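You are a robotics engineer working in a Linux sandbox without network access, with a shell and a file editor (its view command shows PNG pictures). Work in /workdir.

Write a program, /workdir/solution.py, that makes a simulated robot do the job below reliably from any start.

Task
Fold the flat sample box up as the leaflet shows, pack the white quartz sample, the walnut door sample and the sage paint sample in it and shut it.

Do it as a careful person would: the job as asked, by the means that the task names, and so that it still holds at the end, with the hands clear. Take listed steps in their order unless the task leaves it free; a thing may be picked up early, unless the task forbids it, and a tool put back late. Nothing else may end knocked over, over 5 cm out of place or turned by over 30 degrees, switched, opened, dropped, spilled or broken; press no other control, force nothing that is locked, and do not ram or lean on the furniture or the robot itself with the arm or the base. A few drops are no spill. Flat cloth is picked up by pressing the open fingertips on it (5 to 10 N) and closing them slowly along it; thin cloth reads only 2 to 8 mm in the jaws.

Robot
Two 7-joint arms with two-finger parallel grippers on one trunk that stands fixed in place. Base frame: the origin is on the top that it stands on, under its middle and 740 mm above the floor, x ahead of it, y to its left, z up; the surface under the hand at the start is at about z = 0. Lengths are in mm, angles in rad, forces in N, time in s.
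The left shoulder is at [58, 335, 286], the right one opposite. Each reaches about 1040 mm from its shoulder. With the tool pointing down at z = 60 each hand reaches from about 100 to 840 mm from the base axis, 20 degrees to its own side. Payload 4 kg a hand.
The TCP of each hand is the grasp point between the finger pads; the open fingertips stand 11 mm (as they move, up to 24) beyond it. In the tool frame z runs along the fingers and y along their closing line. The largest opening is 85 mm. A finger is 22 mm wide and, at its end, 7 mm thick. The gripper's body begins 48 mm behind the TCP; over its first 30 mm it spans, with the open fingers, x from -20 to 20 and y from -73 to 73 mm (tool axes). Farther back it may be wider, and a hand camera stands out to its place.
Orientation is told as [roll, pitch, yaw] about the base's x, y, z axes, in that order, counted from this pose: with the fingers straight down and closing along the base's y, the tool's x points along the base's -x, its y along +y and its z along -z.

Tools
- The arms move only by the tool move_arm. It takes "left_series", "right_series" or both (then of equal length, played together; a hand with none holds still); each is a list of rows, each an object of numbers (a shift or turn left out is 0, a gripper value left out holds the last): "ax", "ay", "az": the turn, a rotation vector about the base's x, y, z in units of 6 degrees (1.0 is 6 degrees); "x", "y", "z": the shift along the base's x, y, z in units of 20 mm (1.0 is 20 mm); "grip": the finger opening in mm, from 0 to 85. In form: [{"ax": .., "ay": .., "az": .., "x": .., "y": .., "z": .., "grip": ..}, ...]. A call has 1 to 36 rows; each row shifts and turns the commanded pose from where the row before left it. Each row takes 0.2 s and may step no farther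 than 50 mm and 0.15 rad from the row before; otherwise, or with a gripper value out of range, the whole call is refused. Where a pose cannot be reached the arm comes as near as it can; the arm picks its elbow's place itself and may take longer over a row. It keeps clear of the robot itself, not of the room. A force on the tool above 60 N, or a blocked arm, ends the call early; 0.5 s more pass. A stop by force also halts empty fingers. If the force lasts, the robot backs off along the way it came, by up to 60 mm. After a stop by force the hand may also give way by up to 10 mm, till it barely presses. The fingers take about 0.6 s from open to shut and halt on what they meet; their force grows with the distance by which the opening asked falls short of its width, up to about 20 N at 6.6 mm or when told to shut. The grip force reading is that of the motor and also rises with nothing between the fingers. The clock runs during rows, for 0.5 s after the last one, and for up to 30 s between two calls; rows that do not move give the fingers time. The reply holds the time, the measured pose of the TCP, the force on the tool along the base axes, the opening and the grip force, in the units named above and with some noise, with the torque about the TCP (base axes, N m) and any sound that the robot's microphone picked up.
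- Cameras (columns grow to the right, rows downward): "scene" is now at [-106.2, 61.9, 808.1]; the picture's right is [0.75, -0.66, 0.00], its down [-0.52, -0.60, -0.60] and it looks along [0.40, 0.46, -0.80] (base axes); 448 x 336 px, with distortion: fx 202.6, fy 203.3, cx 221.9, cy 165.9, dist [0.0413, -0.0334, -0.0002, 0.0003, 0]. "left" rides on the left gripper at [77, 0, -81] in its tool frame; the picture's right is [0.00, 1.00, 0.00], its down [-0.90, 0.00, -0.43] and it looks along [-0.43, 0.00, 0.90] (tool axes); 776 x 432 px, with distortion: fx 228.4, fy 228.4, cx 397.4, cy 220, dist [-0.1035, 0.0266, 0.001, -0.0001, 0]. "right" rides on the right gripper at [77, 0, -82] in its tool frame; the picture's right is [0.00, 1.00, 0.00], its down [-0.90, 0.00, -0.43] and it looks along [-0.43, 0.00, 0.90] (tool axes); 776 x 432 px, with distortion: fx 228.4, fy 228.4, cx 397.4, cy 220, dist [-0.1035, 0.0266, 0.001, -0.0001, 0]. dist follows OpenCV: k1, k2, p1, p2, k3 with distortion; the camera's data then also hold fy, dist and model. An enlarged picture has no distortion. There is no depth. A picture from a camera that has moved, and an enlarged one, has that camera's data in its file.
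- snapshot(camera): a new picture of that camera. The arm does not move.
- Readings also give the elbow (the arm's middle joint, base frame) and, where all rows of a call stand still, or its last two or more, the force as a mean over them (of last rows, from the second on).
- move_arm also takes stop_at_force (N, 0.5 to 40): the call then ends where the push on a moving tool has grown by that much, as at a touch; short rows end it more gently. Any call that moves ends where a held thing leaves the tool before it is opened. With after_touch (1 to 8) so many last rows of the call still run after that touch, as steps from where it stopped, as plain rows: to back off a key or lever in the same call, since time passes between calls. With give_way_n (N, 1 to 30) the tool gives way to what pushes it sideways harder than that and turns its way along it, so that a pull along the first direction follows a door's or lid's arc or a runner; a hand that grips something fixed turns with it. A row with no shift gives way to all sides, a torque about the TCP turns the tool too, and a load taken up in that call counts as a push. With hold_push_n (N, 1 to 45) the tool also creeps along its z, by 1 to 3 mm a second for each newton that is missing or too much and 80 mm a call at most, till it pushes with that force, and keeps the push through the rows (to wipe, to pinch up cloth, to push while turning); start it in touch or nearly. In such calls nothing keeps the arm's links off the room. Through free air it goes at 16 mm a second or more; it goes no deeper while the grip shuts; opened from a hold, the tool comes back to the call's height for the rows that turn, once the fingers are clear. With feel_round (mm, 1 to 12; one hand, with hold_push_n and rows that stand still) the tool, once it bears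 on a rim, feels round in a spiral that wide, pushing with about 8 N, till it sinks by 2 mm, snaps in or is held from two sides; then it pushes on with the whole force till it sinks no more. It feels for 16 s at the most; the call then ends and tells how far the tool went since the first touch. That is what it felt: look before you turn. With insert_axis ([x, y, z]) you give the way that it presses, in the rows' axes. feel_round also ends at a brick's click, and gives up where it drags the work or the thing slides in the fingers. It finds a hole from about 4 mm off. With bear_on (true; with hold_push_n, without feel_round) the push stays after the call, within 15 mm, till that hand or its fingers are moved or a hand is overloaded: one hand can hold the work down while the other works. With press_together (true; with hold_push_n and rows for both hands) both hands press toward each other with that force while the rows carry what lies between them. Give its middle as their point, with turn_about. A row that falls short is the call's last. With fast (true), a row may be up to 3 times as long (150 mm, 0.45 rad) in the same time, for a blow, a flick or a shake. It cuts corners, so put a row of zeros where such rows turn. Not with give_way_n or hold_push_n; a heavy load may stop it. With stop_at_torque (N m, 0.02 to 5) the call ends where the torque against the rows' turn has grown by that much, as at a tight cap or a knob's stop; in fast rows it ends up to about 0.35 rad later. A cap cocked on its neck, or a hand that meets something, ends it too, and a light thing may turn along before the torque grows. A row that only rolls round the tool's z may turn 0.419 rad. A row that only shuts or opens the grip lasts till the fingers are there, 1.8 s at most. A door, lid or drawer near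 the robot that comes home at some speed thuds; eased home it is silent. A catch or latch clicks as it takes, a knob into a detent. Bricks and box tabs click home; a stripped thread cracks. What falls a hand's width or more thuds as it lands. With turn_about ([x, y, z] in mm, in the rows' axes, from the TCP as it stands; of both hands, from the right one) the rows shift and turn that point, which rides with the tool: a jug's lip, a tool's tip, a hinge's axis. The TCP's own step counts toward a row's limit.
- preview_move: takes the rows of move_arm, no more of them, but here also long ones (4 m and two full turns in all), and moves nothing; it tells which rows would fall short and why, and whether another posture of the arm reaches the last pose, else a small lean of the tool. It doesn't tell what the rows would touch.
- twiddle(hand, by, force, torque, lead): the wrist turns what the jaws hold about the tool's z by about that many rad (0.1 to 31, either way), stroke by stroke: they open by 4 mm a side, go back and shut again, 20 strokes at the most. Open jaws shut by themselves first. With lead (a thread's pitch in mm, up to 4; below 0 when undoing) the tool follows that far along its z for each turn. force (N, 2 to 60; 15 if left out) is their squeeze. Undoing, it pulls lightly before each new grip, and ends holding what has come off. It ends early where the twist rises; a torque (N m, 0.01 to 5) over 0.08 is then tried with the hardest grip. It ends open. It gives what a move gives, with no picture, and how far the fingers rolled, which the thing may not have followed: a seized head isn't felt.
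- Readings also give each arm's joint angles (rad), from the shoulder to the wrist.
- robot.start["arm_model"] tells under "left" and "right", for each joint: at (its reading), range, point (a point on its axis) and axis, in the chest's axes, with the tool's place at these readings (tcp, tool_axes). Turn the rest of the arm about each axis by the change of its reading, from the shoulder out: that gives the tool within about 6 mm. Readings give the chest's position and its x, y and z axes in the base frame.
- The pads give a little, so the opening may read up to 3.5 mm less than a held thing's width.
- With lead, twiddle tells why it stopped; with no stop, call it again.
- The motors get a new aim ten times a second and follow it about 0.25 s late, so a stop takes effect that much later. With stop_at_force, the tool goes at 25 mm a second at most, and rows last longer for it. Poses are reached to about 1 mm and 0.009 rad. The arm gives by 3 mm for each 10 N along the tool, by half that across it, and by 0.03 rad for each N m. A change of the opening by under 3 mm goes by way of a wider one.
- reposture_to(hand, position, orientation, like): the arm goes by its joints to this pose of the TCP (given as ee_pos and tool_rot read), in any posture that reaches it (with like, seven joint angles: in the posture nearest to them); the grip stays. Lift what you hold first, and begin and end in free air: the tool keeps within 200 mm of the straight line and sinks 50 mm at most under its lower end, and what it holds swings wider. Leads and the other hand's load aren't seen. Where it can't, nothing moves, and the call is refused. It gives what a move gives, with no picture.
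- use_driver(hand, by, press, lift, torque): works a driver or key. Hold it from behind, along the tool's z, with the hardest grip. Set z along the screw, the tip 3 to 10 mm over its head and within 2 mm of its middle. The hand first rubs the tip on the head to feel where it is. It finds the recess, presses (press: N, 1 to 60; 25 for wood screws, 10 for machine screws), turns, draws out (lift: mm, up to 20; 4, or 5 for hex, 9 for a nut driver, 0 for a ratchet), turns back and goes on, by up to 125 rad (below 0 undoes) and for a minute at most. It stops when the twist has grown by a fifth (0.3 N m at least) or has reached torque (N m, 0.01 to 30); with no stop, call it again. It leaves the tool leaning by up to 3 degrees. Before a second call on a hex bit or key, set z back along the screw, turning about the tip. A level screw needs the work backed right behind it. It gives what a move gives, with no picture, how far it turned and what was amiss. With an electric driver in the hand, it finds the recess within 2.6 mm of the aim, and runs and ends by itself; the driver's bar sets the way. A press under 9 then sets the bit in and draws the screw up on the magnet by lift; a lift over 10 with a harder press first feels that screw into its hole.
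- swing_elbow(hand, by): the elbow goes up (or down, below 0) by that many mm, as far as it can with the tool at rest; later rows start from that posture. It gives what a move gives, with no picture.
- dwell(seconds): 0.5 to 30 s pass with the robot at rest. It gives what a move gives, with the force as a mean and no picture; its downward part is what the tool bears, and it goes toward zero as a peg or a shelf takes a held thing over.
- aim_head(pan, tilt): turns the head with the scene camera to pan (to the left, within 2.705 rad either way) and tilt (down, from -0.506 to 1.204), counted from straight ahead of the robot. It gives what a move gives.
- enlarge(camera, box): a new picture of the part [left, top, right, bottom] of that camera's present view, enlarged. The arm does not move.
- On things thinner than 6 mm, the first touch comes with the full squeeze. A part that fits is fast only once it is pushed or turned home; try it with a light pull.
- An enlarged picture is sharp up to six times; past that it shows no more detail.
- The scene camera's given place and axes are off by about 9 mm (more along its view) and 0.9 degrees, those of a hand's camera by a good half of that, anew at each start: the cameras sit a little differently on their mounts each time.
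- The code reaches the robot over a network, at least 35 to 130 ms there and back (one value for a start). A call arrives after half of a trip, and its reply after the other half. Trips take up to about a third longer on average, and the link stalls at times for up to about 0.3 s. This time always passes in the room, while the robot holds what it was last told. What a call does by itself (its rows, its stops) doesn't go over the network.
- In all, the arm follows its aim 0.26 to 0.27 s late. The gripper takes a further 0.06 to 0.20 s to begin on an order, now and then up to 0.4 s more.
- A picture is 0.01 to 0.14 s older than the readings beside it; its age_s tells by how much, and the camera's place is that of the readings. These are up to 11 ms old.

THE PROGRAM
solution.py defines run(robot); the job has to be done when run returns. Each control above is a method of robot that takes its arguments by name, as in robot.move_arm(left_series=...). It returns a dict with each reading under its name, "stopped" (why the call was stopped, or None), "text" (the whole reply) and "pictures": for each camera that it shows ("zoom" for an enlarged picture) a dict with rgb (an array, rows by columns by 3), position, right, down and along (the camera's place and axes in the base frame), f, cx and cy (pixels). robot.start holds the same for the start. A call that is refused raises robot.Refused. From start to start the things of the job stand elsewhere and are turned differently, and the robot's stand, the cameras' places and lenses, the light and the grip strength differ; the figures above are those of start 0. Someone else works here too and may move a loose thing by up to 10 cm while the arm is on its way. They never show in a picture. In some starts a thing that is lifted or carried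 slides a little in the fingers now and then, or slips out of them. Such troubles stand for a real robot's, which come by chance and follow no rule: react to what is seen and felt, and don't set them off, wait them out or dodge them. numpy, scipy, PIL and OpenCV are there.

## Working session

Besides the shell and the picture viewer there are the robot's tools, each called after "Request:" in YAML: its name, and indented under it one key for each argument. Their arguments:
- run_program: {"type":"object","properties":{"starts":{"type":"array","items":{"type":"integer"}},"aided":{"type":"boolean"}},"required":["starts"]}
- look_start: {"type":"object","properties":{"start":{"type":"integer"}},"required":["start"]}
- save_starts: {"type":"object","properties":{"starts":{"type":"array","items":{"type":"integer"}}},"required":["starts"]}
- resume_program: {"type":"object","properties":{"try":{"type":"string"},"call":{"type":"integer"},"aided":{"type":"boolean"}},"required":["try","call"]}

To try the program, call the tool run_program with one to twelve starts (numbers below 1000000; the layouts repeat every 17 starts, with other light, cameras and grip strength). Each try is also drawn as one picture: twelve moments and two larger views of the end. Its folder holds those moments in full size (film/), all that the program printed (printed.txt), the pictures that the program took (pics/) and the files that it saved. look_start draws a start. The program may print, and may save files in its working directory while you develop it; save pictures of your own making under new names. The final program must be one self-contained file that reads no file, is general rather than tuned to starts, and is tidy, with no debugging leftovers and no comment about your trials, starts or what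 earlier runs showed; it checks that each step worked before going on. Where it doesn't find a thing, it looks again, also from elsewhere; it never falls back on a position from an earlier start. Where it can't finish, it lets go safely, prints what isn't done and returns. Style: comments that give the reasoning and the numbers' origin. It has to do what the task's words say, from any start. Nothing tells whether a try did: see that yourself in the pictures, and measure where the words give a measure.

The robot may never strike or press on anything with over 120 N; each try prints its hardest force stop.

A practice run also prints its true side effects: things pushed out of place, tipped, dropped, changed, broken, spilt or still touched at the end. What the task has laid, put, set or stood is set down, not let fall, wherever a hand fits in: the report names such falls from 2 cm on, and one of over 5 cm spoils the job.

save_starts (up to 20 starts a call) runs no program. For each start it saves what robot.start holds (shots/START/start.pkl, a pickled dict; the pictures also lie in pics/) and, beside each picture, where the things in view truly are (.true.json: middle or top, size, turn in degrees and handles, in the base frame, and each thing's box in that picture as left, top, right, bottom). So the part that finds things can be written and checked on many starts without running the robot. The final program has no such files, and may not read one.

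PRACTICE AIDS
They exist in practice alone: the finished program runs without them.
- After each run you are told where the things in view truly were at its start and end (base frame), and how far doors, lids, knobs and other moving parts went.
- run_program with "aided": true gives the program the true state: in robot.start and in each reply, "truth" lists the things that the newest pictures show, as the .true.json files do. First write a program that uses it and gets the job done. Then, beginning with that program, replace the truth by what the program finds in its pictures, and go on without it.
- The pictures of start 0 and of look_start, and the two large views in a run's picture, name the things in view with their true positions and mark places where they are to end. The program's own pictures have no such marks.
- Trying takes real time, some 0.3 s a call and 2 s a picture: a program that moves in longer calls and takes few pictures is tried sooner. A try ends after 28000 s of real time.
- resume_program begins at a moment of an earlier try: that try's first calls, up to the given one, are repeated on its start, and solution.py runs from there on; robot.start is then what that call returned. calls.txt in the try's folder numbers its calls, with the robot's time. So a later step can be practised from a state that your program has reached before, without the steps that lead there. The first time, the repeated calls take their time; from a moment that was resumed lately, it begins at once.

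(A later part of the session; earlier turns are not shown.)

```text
start 40: the program ran to its end; ended at 1278 s after 568 calls; force stops 0; side effects: none; picture: runs/063_start40/film.png
truly, at the start (base frame, mm): flat sample box middle [195.0, 233.0, 2.0], turned 133.0 degrees; white quartz sample middle [434.0, 568.0, 10.0], turned -107.0 degrees; flat sample box inside top [194.0, 232.0, 3.0], turned 133.0 degrees; walnut door sample middle [545.0, 510.0, 10.0], turned -173.0 degrees; sage paint sample middle [477.0, 319.0, 10.0], turned 21.0 degrees; sample box leaflet middle [344.0, -49.0, 133.0], turned -137.0 degrees; flat sample box left side middle [275.0, 148.0, 2.0], turned to 0.0 degrees (shut 90.0, open 0.0); flat sample box left back ear middle [187.0, 65.0, 2.0], turned to 0.0 degrees (shut 90.0, open 0.0); flat sample box inner wall middle [326.0, 357.0, 2.0], turned to 0.0 degrees (shut 90.0, open 0.0); flat sample box left front ear middle [364.0, 232.0, 2.0], turned to -0.0 degrees (shut 90.0, open 0.0); flat sample box wall top middle [305.0, 337.0, 2.0], turned to -0.0 degrees (shut 90.0, open 0.0); flat sample box front wall middle [284.0, 317.0, 2.0], turned to -0.0 degrees (shut 90.0, open 0.0); flat sample box right front ear middle [204.0, 402.0, 2.0], turned to -0.0 degrees (shut 90.0, open 0.0); flat sample box left lid wing middle [92.0, -11.0, 2.0], turned to 0.0 degrees (shut 90.0, open 0.0); flat sample box back wall middle [106.0, 149.0, 2.0], turned to -0.0 degrees (shut 90.0, open 0.0); flat sample box lid middle [21.0, 69.0, 2.0], turned to 0.0 degrees (shut 90.0, open 0.0)
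truly, at the end (base frame, mm): flat sample box wall top middle [631.0, 291.0, 53.0], turned to 89.3 degrees (shut 90.0, open 0.0); flat sample box lid middle [530.0, 286.0, 55.0], turned to 91.2 degrees (shut 90.0, open 0.0); flat sample box lid flap middle [623.0, 291.0, 36.0], turned to 88.3 degrees (shut 90.0, open 0.0); flat sample box inner wall middle [627.0, 291.0, 28.0], turned to 89.9 degrees (shut 90.0, open 0.0); flat sample box front wall middle [634.0, 292.0, 27.0], turned to 89.4 degrees (shut 90.0, open 0.0); flat sample box left lid wing middle [538.0, 203.0, 35.0], turned to 100.0 degrees (shut 90.0, open 0.0); flat sample box left side middle [542.0, 196.0, 27.0], turned to 91.2 degrees (shut 90.0, open 0.0); flat sample box right lid wing middle [530.0, 370.0, 35.0], turned to 99.6 degrees (shut 90.0, open 0.0); flat sample box right side middle [533.0, 378.0, 27.0], turned to 90.0 degrees (shut 90.0, open 0.0); flat sample box back wall middle [440.0, 282.0, 27.0], turned to 87.5 degrees (shut 90.0, open 0.0); sample box leaflet middle [344.0, -49.0, 133.0], turned -137.0 degrees
truly, parts that move: flat sample box left side turns from 90 (shut) to 0 (open) degrees: 0 at the start, 0 to 160.3 on the way, 91.2 at the end; flat sample box left back ear turns from 90 (shut) to 0 (open) degrees: 0 at the start, -75.9 to 157.2 on the way, 89.6 at the end; flat sample box inner wall turns from 90 (shut) to 0 (open) degrees: 0 at the start, 0 to 109.2 on the way, 89.9 at the end; flat sample box left front ear turns from 90 (shut) to 0 (open) degrees: -0 at the start, -75.9 to 153.2 on the way, 89.6 at the end; flat sample box wall top turns from 90 (shut) to 0 (open) degrees: -0 at the start, -0 to 98.1 on the way, 89.3 at the end; flat sample box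 front wall turns from 90 (shut) to 0 (open) degrees: -0 at the start, -0 to 90.4 on the way, 89.4 at the end; flat sample box right front ear turns from 90 (shut) to 0 (open) degrees: -0 at the start, -38.1 to 154 on the way, 89.6 at the end; flat sample box left lid wing turns from 90 (shut) to 0 (open) degrees: 0 at the start, 0 to 172 on the way, 100 at the end
The box is folded, packed and shut.

start 42: the program ran to its end; ended at 1159 s after 495 calls; force stops 0; side effects: none; picture: runs/063_start42/film.png
truly, at the start (base frame, mm): flat sample box middle [301.0, 419.0, 2.0], turned 145.0 degrees; white quartz sample middle [505.0, 603.0, 10.0], turned 46.0 degrees; flat sample box inside top [300.0, 417.0, 3.0], turned 145.0 degrees; walnut door sample middle [703.0, 453.0, 10.0], turned 128.0 degrees; sage paint sample middle [547.0, 380.0, 10.0], turned 72.0 degrees; sample box leaflet middle [408.0, 44.0, 133.0], turned -141.0 degrees; flat sample box left front ear middle [467.0, 453.0, 2.0], turned to -0.0 degrees (shut 90.0, open 0.0); flat sample box wall top middle [387.0, 543.0, 2.0], turned to -0.0 degrees (shut 90.0, open 0.0); flat sample box inner wall middle [403.0, 566.0, 2.0], turned to 0.0 degrees (shut 90.0, open 0.0); flat sample box front wall middle [371.0, 519.0, 2.0], turned to -0.0 degrees (shut 90.0, open 0.0); flat sample box left side middle [398.0, 352.0, 2.0], turned to 0.0 degrees (shut 90.0, open 0.0); flat sample box right front ear middle [274.0, 586.0, 2.0], turned to -0.0 degrees (shut 90.0, open 0.0); flat sample box right side middle [205.0, 485.0, 2.0], turned to 0.0 degrees (shut 90.0, open 0.0); flat sample box left lid wing middle [252.0, 158.0, 2.0], turned to 0.0 degrees (shut 90.0,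 open 0.0); flat sample box left back ear middle [328.0, 252.0, 2.0], turned to 0.0 degrees (shut 90.0, open 0.0); flat sample box back wall middle [232.0, 318.0, 2.0], turned to -0.0 degrees (shut 90.0, open 0.0)
truly, at the end (base frame, mm): flat sample box middle [323.0, 294.0, 2.0], turned -36.0 degrees; white quartz sample middle [354.0, 338.0, 13.0], turned -35.0 degrees; flat sample box inside top [324.0, 296.0, 3.0], turned -36.0 degrees; walnut door sample middle [703.0, 453.0, 10.0], turned 128.0 degrees; sage paint sample middle [126.0, -97.0, 10.0], turned 73.0 degrees; flat sample box left back ear middle [326.0, 406.0, 27.0], turned to 91.7 degrees (shut 90.0, open 0.0); flat sample box right back ear middle [430.0, 335.0, 27.0], turned to 86.0 degrees (shut 90.0, open 0.0); flat sample box back wall middle [392.0, 390.0, 16.0], turned to 34.5 degrees (shut 90.0, open 0.0); flat sample box right side middle [398.0, 241.0, 27.0], turned to 89.9 degrees (shut 90.0, open 0.0); flat sample box left side middle [249.0, 347.0, 27.0], turned to 91.0 degrees (shut 90.0, open 0.0); flat sample box wall top middle [269.0, 218.0, 53.0], turned to 88.9 degrees (shut 90.0, open 0.0); flat sample box inner wall middle [271.0, 221.0, 28.0], turned to 90.3 degrees (shut 90.0, open 0.0); flat sample box lid middle [448.0, 469.0, 81.0], turned to -1.1 degrees (shut 90.0, open 0.0); flat sample box front wall middle [267.0, 215.0, 27.0], turned to 89.4 degrees (shut 90.0, open 0.0); flat sample box right lid wing middle [512.0, 414.0, 99.0], turned to 99.3 degrees (shut 90.0, open 0.0); flat sample box left lid wing middle [376.0, 511.0, 99.0], turned to 99.8 degrees (shut 90.0, open 0.0)
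truly, parts that move: flat sample box left front ear turns from 90 (shut) to 0 (open) degrees: -0 at the start, -76.8 to 156.6 on the way, 89.6 at the end; flat sample box wall top turns from 90 (shut) to 0 (open) degrees: -0 at the start, -0 to 98.2 on the way, 88.9 at the end; flat sample box inner wall turns from 90 (shut) to 0 (open) degrees: 0 at the start, 0 to 109.5 on the way, 90.3 at the end; flat sample box front wall turns from 90 (shut) to 0 (open) degrees: -0 at the start, -0 to 90.5 on the way, 89.4 at the end; flat sample box left side turns from 90 (shut) to 0 (open) degrees: 0 at the start, 0 to 160.6 on the way, 91 at the end; flat sample box right front ear turns from 90 (shut) to 0 (open) degrees: -0 at the start, -77.9 to 154 on the way, 89.6 at the end; flat sample box right side turns from 90 (shut) to 0 (open) degrees: 0 at the start, 0 to 160.7 on the way, 89.9 at the end; flat sample box left lid wing turns from 90 (shut) to 0 (open) degrees: 0 at the start, 0 to 172 on the way, 99.8 at the end
Gave up: there is no place on the table where the arms can get at it. Not done: pack walnut door sample, pack sage paint sample, shut lid.

start 45: the program did not end by itself; ended at 7 s after 6 calls; force stops 0; side effects: none; picture: runs/063_start45/film.png
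truly, at the start (base frame, mm): flat sample box middle [286.0, 342.0, 2.0], turned 140.0 degrees; white quartz sample middle [338.0, 626.0, 10.0], turned 53.0 degrees; flat sample box inside top [285.0, 341.0, 3.0], turned 140.0 degrees; walnut door sample middle [481.0, 609.0, 10.0], turned 148.0 degrees; sage paint sample middle [537.0, 470.0, 10.0], turned 136.0 degrees; sample box leaflet middle [423.0, 71.0, 133.0], turned -131.0 degrees; flat sample box inner wall middle [402.0, 479.0, 2.0], turned to 0.0 degrees (shut 90.0, open 0.0); flat sample box wall top middle [384.0, 457.0, 2.0], turned to -0.0 degrees (shut 90.0, open 0.0); flat sample box right front ear middle [276.0, 511.0, 2.0], turned to -0.0 degrees (shut 90.0, open 0.0); flat sample box front wall middle [365.0, 435.0, 2.0], turned to -0.0 degrees (shut 90.0, open 0.0); flat sample box left back ear middle [297.0, 174.0, 2.0], turned to 0.0 degrees (shut 90.0, open 0.0); flat sample box left lid wing middle [211.0, 88.0, 2.0], turned to 0.0 degrees (shut 90.0, open 0.0); flat sample box right side middle [197.0, 418.0, 2.0], turned to 0.0 degrees (shut 90.0, open 0.0); flat sample box left front ear middle [455.0, 360.0, 2.0], turned to -0.0 degrees (shut 90.0, open 0.0); flat sample box left side middle [376.0, 266.0, 2.0], turned to 0.0 degrees (shut 90.0, open 0.0); flat sample box lid middle [131.0, 160.0, 2.0], turned to 0.0 degrees (shut 90.0, open 0.0)
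truly, at the end (base frame, mm): flat sample box middle [286.0, 342.0, 2.0], turned 140.0 degrees; white quartz sample middle [338.0, 626.0, 10.0], turned 53.0 degrees; flat sample box inside top [285.0, 341.0, 3.0], turned 140.0 degrees; walnut door sample middle [481.0, 609.0, 10.0], turned 148.0 degrees; sage paint sample middle [537.0, 470.0, 10.0], turned 136.0 degrees; sample box leaflet middle [423.0, 71.0, 133.0], turned -131.0 degrees; flat sample box inner wall middle [402.0, 479.0, 2.0], turned to 0.0 degrees (shut 90.0, open 0.0); flat sample box wall top middle [384.0, 457.0, 2.0], turned to -0.0 degrees (shut 90.0, open 0.0); flat sample box right front ear middle [276.0, 511.0, 2.0], turned to -0.0 degrees (shut 90.0, open 0.0); flat sample box front wall middle [365.0, 435.0, 2.0], turned to -0.0 degrees (shut 90.0, open 0.0); flat sample box left back ear middle [297.0, 174.0, 2.0], turned to 0.0 degrees (shut 90.0, open 0.0); flat sample box left lid wing middle [211.0, 88.0, 2.0], turned to 0.0 degrees (shut 90.0, open 0.0); flat sample box right side middle [197.0, 418.0, 2.0], turned to 0.0 degrees (shut 90.0, open 0.0); flat sample box left front ear middle [455.0, 360.0, 2.0], turned to -0.0 degrees (shut 90.0, open 0.0); flat sample box left side middle [376.0, 266.0, 2.0], turned to 0.0 degrees (shut 90.0, open 0.0); flat sample box lid middle [131.0, 160.0, 2.0], turned to 0.0 degrees (shut 90.0, open 0.0)
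truly, parts that move: flat sample box inner wall turns from 90 (shut) to 0 (open) degrees: 0 at the start, 0 to 0 on the way, 0 at the end; flat sample box wall top turns from 90 (shut) to 0 (open) degrees: -0 at the start, -0 to -0 on the way, -0 at the end; flat sample box right front ear turns from 90 (shut) to 0 (open) degrees: -0 at the start, -0 to -0 on the way, -0 at the end; flat sample box front wall turns from 90 (shut) to 0 (open) degrees: -0 at the start, -0 to -0 on the way, -0 at the end; flat sample box left back ear turns from 90 (shut) to 0 (open) degrees: 0 at the start, 0 to 0 on the way, 0 at the end; flat sample box left lid wing turns from 90 (shut) to 0 (open) degrees: 0 at the start, 0 to 0 on the way, 0 at the end; flat sample box right side turns from 90 (shut) to 0 (open) degrees: 0 at the start, 0 to 0 on the way, 0 at the end; flat sample box left front ear turns from 90 (shut) to 0 (open) degrees: -0 at the start, -0 to -0 on the way, -0 at the end

start 46: the program ran to its end; ended at 1229 s after 518 calls; force stops 0; side effects: none; picture: runs/063_start46/film.png
truly, at the start (base frame, mm): flat sample box middle [266.0, 427.0, 2.0], turned 125.0 degrees; white quartz sample middle [450.0, 698.0, 10.0], turned 123.0 degrees; flat sample box inside top [265.0, 426.0, 3.0], turned 125.0 degrees; walnut door sample middle [601.0, 343.0, 10.0], turned 78.0 degrees; sage paint sample middle [589.0, 537.0, 10.0], turned -76.0 degrees; sample box leaflet middle [374.0, -11.0, 133.0], turned -136.0 degrees; flat sample box left back ear middle [235.0, 261.0, 2.0], turned to 0.0 degrees (shut 90.0, open 0.0); flat sample box inner wall middle [413.0, 531.0, 2.0], turned to 0.0 degrees (shut 90.0, open 0.0); flat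 sample box wall top middle [389.0, 515.0, 2.0], turned to -0.0 degrees (shut 90.0, open 0.0); flat sample box right front ear middle [298.0, 594.0, 2.0], turned to -0.0 degrees (shut 90.0, open 0.0); flat sample box front wall middle [366.0, 498.0, 2.0], turned to -0.0 degrees (shut 90.0, open 0.0); flat sample box left side middle [334.0, 332.0, 2.0], turned to 0.0 degrees (shut 90.0, open 0.0); flat sample box left lid wing middle [131.0, 199.0, 2.0], turned to 0.0 degrees (shut 90.0, open 0.0); flat sample box left front ear middle [434.0, 403.0, 2.0], turned to -0.0 degrees (shut 90.0, open 0.0); flat sample box right side middle [198.0, 523.0, 2.0], turned to 0.0 degrees (shut 90.0, open 0.0); flat sample box back wall middle [167.0, 356.0, 2.0], turned to -0.0 degrees (shut 90.0, open 0.0)
truly, at the end (base frame, mm): flat sample box wall top middle [555.0, 366.0, 53.0], turned to 90.5 degrees (shut 90.0, open 0.0); flat sample box lid middle [458.0, 337.0, 54.0], turned to 91.4 degrees (shut 90.0, open 0.0); flat sample box lid flap middle [547.0, 364.0, 35.0], turned to 88.2 degrees (shut 90.0, open 0.0); flat sample box inner wall middle [551.0, 365.0, 27.0], turned to 88.7 degrees (shut 90.0, open 0.0); flat sample box front wall middle [558.0, 367.0, 27.0], turned to 89.4 degrees (shut 90.0, open 0.0); flat sample box left lid wing middle [486.0, 258.0, 34.0], turned to 99.9 degrees (shut 90.0, open 0.0); flat sample box left side middle [492.0, 252.0, 27.0], turned to 90.7 degrees (shut 90.0, open 0.0); flat sample box right lid wing middle [437.0, 418.0, 34.0], turned to 99.8 degrees (shut 90.0, open 0.0); flat sample box right side middle [438.0, 426.0, 27.0], turned to 91.0 degrees (shut 90.0, open 0.0); flat sample box back wall middle [372.0, 310.0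, 27.0], turned to 87.6 degrees (shut 90.0, open 0.0); sample box leaflet middle [374.0, -11.0, 133.0], turned -136.0 degrees
truly, parts that move: flat sample box left back ear turns from 90 (shut) to 0 (open) degrees: 0 at the start, -71.9 to 158.9 on the way, 91.8 at the end; flat sample box inner wall turns from 90 (shut) to 0 (open) degrees: 0 at the start, 0 to 109.6 on the way, 88.7 at the end; flat sample box wall top turns from 90 (shut) to 0 (open) degrees: -0 at the start, -0 to 98.5 on the way, 90.5 at the end; flat sample box right front ear turns from 90 (shut) to 0 (open) degrees: -0 at the start, -78.6 to 155.1 on the way, 89.6 at the end; flat sample box front wall turns from 90 (shut) to 0 (open) degrees: -0 at the start, -0 to 90.5 on the way, 89.4 at the end; flat sample box left side turns from 90 (shut) to 0 (open) degrees: 0 at the start, 0 to 160 on the way, 90.7 at the end; flat sample box left lid wing turns from 90 (shut) to 0 (open) degrees: 0 at the start, 0 to 172 on the way, 99.9 at the end; flat sample box left front ear turns from 90 (shut) to 0 (open) degrees: -0 at the start, -75.3 to 151.2 on the way, 89.6 at the end
The box is folded, packed and shut.

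start 30: the program ran to its end; ended at 1360 s after 581 calls; force stops 0; side effects: none; picture: runs/063_start30/film.png
truly, at the start (base frame, mm): flat sample box middle [256.0, 413.0, 2.0], turned 139.0 degrees; white quartz sample middle [448.0, 584.0, 10.0], turned -25.0 degrees; flat sample box inside top [255.0, 411.0, 3.0], turned 139.0 degrees; walnut door sample middle [584.0, 491.0, 10.0], turned -141.0 degrees; sage paint sample middle [661.0, 383.0, 10.0], turned -157.0 degrees; sample box leaflet middle [392.0, 92.0, 133.0], turned -133.0 degrees; flat sample box inner wall middle [373.0, 549.0, 2.0], turned to 0.0 degrees (shut 90.0, open 0.0); flat sample box wall top middle [354.0, 527.0, 2.0], turned to -0.0 degrees (shut 90.0, open 0.0); flat sample box front wall middle [335.0, 505.0, 2.0], turned to -0.0 degrees (shut 90.0, open 0.0); flat sample box right front ear middle [247.0, 582.0, 2.0], turned to -0.0 degrees (shut 90.0, open 0.0); flat sample box left front ear middle [424.0, 429.0, 2.0], turned to -0.0 degrees (shut 90.0, open 0.0); flat sample box left back ear middle [265.0, 244.0, 2.0], turned to 0.0 degrees (shut 90.0, open 0.0); flat sample box left lid wing middle [179.0, 159.0, 2.0], turned to 0.0 degrees (shut 90.0, open 0.0); flat sample box right side middle [167.0, 489.0, 2.0], turned to 0.0 degrees (shut 90.0, open 0.0); flat sample box left side middle [345.0, 336.0, 2.0], turned to 0.0 degrees (shut 90.0, open 0.0); flat sample box lid middle [100.0, 231.0, 2.0], turned to 0.0 degrees (shut 90.0, open 0.0)
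truly, at the end (base frame, mm): flat sample box middle [350.0, 398.0, 2.0], turned 153.0 degrees; flat sample box inside top [349.0, 397.0, 3.0], turned 153.0 degrees; flat sample box wall top middle [392.0, 481.0, 53.0], turned to 88.0 degrees (shut 90.0, open 0.0); flat sample box lid flap middle [389.0, 474.0, 39.0], turned to 89.0 degrees (shut 90.0, open 0.0); flat sample box lid middle [346.0, 392.0, 56.0], turned to 90.1 degrees (shut 90.0, open 0.0); flat sample box inner wall middle [391.0, 478.0, 28.0], turned to 91.2 degrees (shut 90.0, open 0.0); flat sample box front wall middle [394.0, 484.0, 27.0], turned to 89.4 degrees (shut 90.0, open 0.0); flat sample box left lid wing middle [423.0, 357.0, 37.0], turned to 99.1 degrees (shut 90.0, open 0.0); flat sample box left side middle [431.0, 356.0, 27.0], turned to 91.0 degrees (shut 90.0, open 0.0); flat sample box right side middle [268.0, 440.0, 27.0], turned to 89.3 degrees (shut 90.0, open 0.0); flat sample box left back ear middle [362.0, 287.0, 27.0], turned to 90.1 degrees (shut 90.0, open 0.0); flat sample box back wall middle [305.0, 311.0, 27.0], turned to 87.4 degrees (shut 90.0, open 0.0); sample box leaflet middle [392.0, 92.0, 133.0], turned -133.0 degrees
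truly, parts that move: flat sample box inner wall turns from 90 (shut) to 0 (open) degrees: 0 at the start, 0 to 109.2 on the way, 91.2 at the end; flat sample box wall top turns from 90 (shut) to 0 (open) degrees: -0 at the start, -0 to 98.4 on the way, 88 at the end; flat sample box front wall turns from 90 (shut) to 0 (open) degrees: -0 at the start, -0 to 90.5 on the way, 89.4 at the end; flat sample box right front ear turns from 90 (shut) to 0 (open) degrees: -0 at the start, -77.6 to 154.5 on the way, 89.6 at the end; flat sample box left front ear turns from 90 (shut) to 0 (open) degrees: -0 at the start, -76.2 to 154.5 on the way, 89.6 at the end; flat sample box left back ear turns from 90 (shut) to 0 (open) degrees: 0 at the start, -76.2 to 158.8 on the way, 90.1 at the end; flat sample box left lid wing turns from 90 (shut) to 0 (open) degrees: 0 at the start, 0 to 172 on the way, 99.1 at the end; flat sample box right side turns from 90 (shut) to 0 (open) degrees: 0 at the start, 0 to 160.7 on the way, 89.3 at the end
The box is folded, packed and shut.

start 49: the program ran to its end; ended at 1417 s after 618 calls; force stops 0; side effects: none; picture: runs/063_start49/film.png
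truly, at the start (base frame, mm): flat sample box middle [236.0, 404.0, 2.0], turned 150.0 degrees; white quartz sample middle [412.0, 641.0, 10.0], turned 42.0 degrees; flat sample box inside top [235.0, 403.0, 3.0], turned 150.0 degrees; walnut door sample middle [487.0, 490.0, 10.0], turned -120.0 degrees; sage paint sample middle [741.0, 433.0, 10.0], turned -112.0 degrees; sample box leaflet middle [502.0, 163.0, 133.0], turned -131.0 degrees; flat sample box left front ear middle [398.0, 452.0, 2.0], turned to -0.0 degrees (shut 90.0, open 0.0); flat sample box wall top middle [311.0, 535.0, 2.0], turned to -0.0 degrees (shut 90.0, open 0.0); flat sample box front wall middle [297.0, 510.0, 2.0], turned to -0.0 degrees (shut 90.0, open 0.0); flat sample box inner wall middle [325.0, 560.0, 2.0], turned to 0.0 degrees (shut 90.0, open 0.0); flat sample box left side middle [338.0, 346.0, 2.0], turned to 0.0 degrees (shut 90.0, open 0.0); flat sample box left lid wing middle [208.0, 140.0, 2.0], turned to 0.0 degrees (shut 90.0, open 0.0); flat sample box left back ear middle [277.0, 240.0, 2.0], turned to 0.0 degrees (shut 90.0, open 0.0); flat sample box right front ear middle [195.0, 568.0, 2.0], turned to -0.0 degrees (shut 90.0, open 0.0); flat sample box right side middle [134.0, 462.0, 2.0], turned to 0.0 degrees (shut 90.0, open 0.0); flat sample box lid middle [117.0, 196.0, 2.0], turned to 0.0 degrees (shut 90.0, open 0.0)
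truly, at the end (base frame, mm): flat sample box middle [394.0, 397.0, 2.0], turned -32.0 degrees; flat sample box inside top [395.0, 399.0, 3.0], turned -32.0 degrees; flat sample box wall top middle [344.0, 318.0, 53.0], turned to 88.8 degrees (shut 90.0, open 0.0); flat sample box lid flap middle [349.0, 325.0, 37.0], turned to 88.6 degrees (shut 90.0, open 0.0); flat sample box lid middle [398.0, 403.0, 55.0], turned to 90.7 degrees (shut 90.0, open 0.0); flat sample box inner wall middle [347.0, 321.0, 28.0], turned to 90.4 degrees (shut 90.0, open 0.0); flat sample box front wall middle [343.0, 315.0, 27.0], turned to 89.4 degrees (shut 90.0, open 0.0); flat sample box right lid wing middle [467.0, 355.0, 36.0], turned to 99.9 degrees (shut 90.0, open 0.0); flat sample box right side middle [472.0, 349.0, 27.0], turned to 90.5 degrees (shut 90.0, open 0.0); flat sample box left side middle [317.0, 446.0, 27.0], turned to 89.8 degrees (shut 90.0, open 0.0); flat sample box back wall middle [446.0, 480.0, 27.0], turned to 87.5 degrees (shut 90.0, open 0.0); flat sample box right back ear middle [497.0, 443.0, 27.0], turned to 89.7 degrees (shut 90.0, open 0.0); sample box leaflet middle [502.0, 163.0, 133.0], turned -131.0 degrees
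truly, parts that move: flat sample box left front ear turns from 90 (shut) to 0 (open) degrees: -0 at the start, -76.5 to 150.4 on the way, 89.6 at the end; flat sample box wall top turns from 90 (shut) to 0 (open) degrees: -0 at the start, -0 to 98.1 on the way, 88.8 at the end; flat sample box front wall turns from 90 (shut) to 0 (open) degrees: -0 at the start, -0 to 90.5 on the way, 89.4 at the end; flat sample box inner wall turns from 90 (shut) to 0 (open) degrees: 0 at the start, 0 to 108.5 on the way, 90.4 at the end; flat sample box left side turns from 90 (shut) to 0 (open) degrees: 0 at the start, 0 to 160.5 on the way, 89.8 at the end; flat sample box left lid wing turns from 90 (shut) to 0 (open) degrees: 0 at the start, 0 to 172 on the way, 99.8 at the end; flat sample box left back ear turns from 90 (shut) to 0 (open) degrees: 0 at the start, -76.5 to 153.7 on the way, 89.6 at the end; flat sample box right front ear turns from 90 (shut) to 0 (open) degrees: -0 at the start, -77.1 to 151.9 on the way, 89.6 at the end
The box is folded, packed and shut.
```

```bash
cd /workdir; ls runs | tail -15; for k in 34 39 45; do echo "=== $k"; ls runs/063_start$k; cat runs/063_start$k/printed.txt | tail -20; cat runs/063_start$k/log.txt | tail -20; cat runs/063_start$k/calls.txt; done; cat tmp/mockall.txt | tail -20
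```

```text
061_start7
061_start9
062_start4
063_start30
063_start34
063_start35
063_start36
063_start37
063_start38
063_start39
063_start40
063_start42
063_start45
063_start46
063_start49
=== 34
calls.txt
data.pkl
film
film.png
log.txt
pics
printed.txt
solution.py
1 2.2 s aim_head
2 2.3 s snapshot
3 4.6 s aim_head
4 4.6 s snapshot
5 6.3 s aim_head
6 6.3 s snapshot
=== 39
calls.txt
data.pkl
film
film.png
log.txt
pics
printed.txt
solution.py
1 2.2 s aim_head
2 2.2 s snapshot
3 4.5 s aim_head
4 4.6 s snapshot
5 6.2 s aim_head
6 6.3 s snapshot
=== 45
calls.txt
data.pkl
film
film.png
log.txt
pics
printed.txt
solution.py
1 2.3 s aim_head
2 2.4 s snapshot
3 4.8 s aim_head
4 4.8 s snapshot
5 6.6 s aim_head
6 6.7 s snapshot
10 cr2l cr41 (whl) [525,-81,-18]r ea130l ea164l st184l ea195l ea214r st263r cr290l ro331l se366l cr385 [341,-11,-175]l cr441l cr483r li524l up557l pa601 (whl^) pa655 [511,18,-168] (wal^) pa704 (sal^) sh726l The box is folded, packed and shut. calls 311 cpu 60
7 cr2 (whl)r cr72 (sal) [507,98,-30]l ea175l ea194l st212l ea217l ea237r st279r cr309l ro358 (whl) (wal^) [450,42,150]r se505r cr527l cr559l cr601r li639l up669l pa709 (whl) pa739 (war) pa782 (sal) sh833l The box is folded, packed and shut. calls 350 cpu 88
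14 cr2 (wal)r cr77 (whl) [535,-57,-19]l ea178l ea195l st215l ea226l ea245r st279r cr298l ro336l se370l cr389 (sal) [634,70,-27]r cr467r cr509l li543l up589r pa642 (whl^) pa682 (wal) pa702 (sal) sh734l The box is folded, packed and shut. calls 314 cpu 60
9 cr2 (sal)l cr77r ea116 [477,-120,-117]l ea168l st186l ea194r ea232l st277l cr303r ro350r se374r cr400 [604,92,-27]r cr466r cr501l li543r up589r pa635 (whl^) pa660 (wal) pa683 (sal) sh707l The box is folded, packed and shut. calls 315 cpu 251
16 cr2r cr48 (wal^) (sal^) [534,18,-36]l ea215l ea232l st251l ea262l ea281r st316r cr338l ro377 [506,-38,-6]l se432l cr451r cr485r cr529 [337,-10,-171]r li603l up637l pa681 (whl^) pa727 !!no hand can take it to the box [534,-10,-156] (wal^) pa798 (sal^) sh854l The box is folded, packed and shut. calls 365 cpu 322
```

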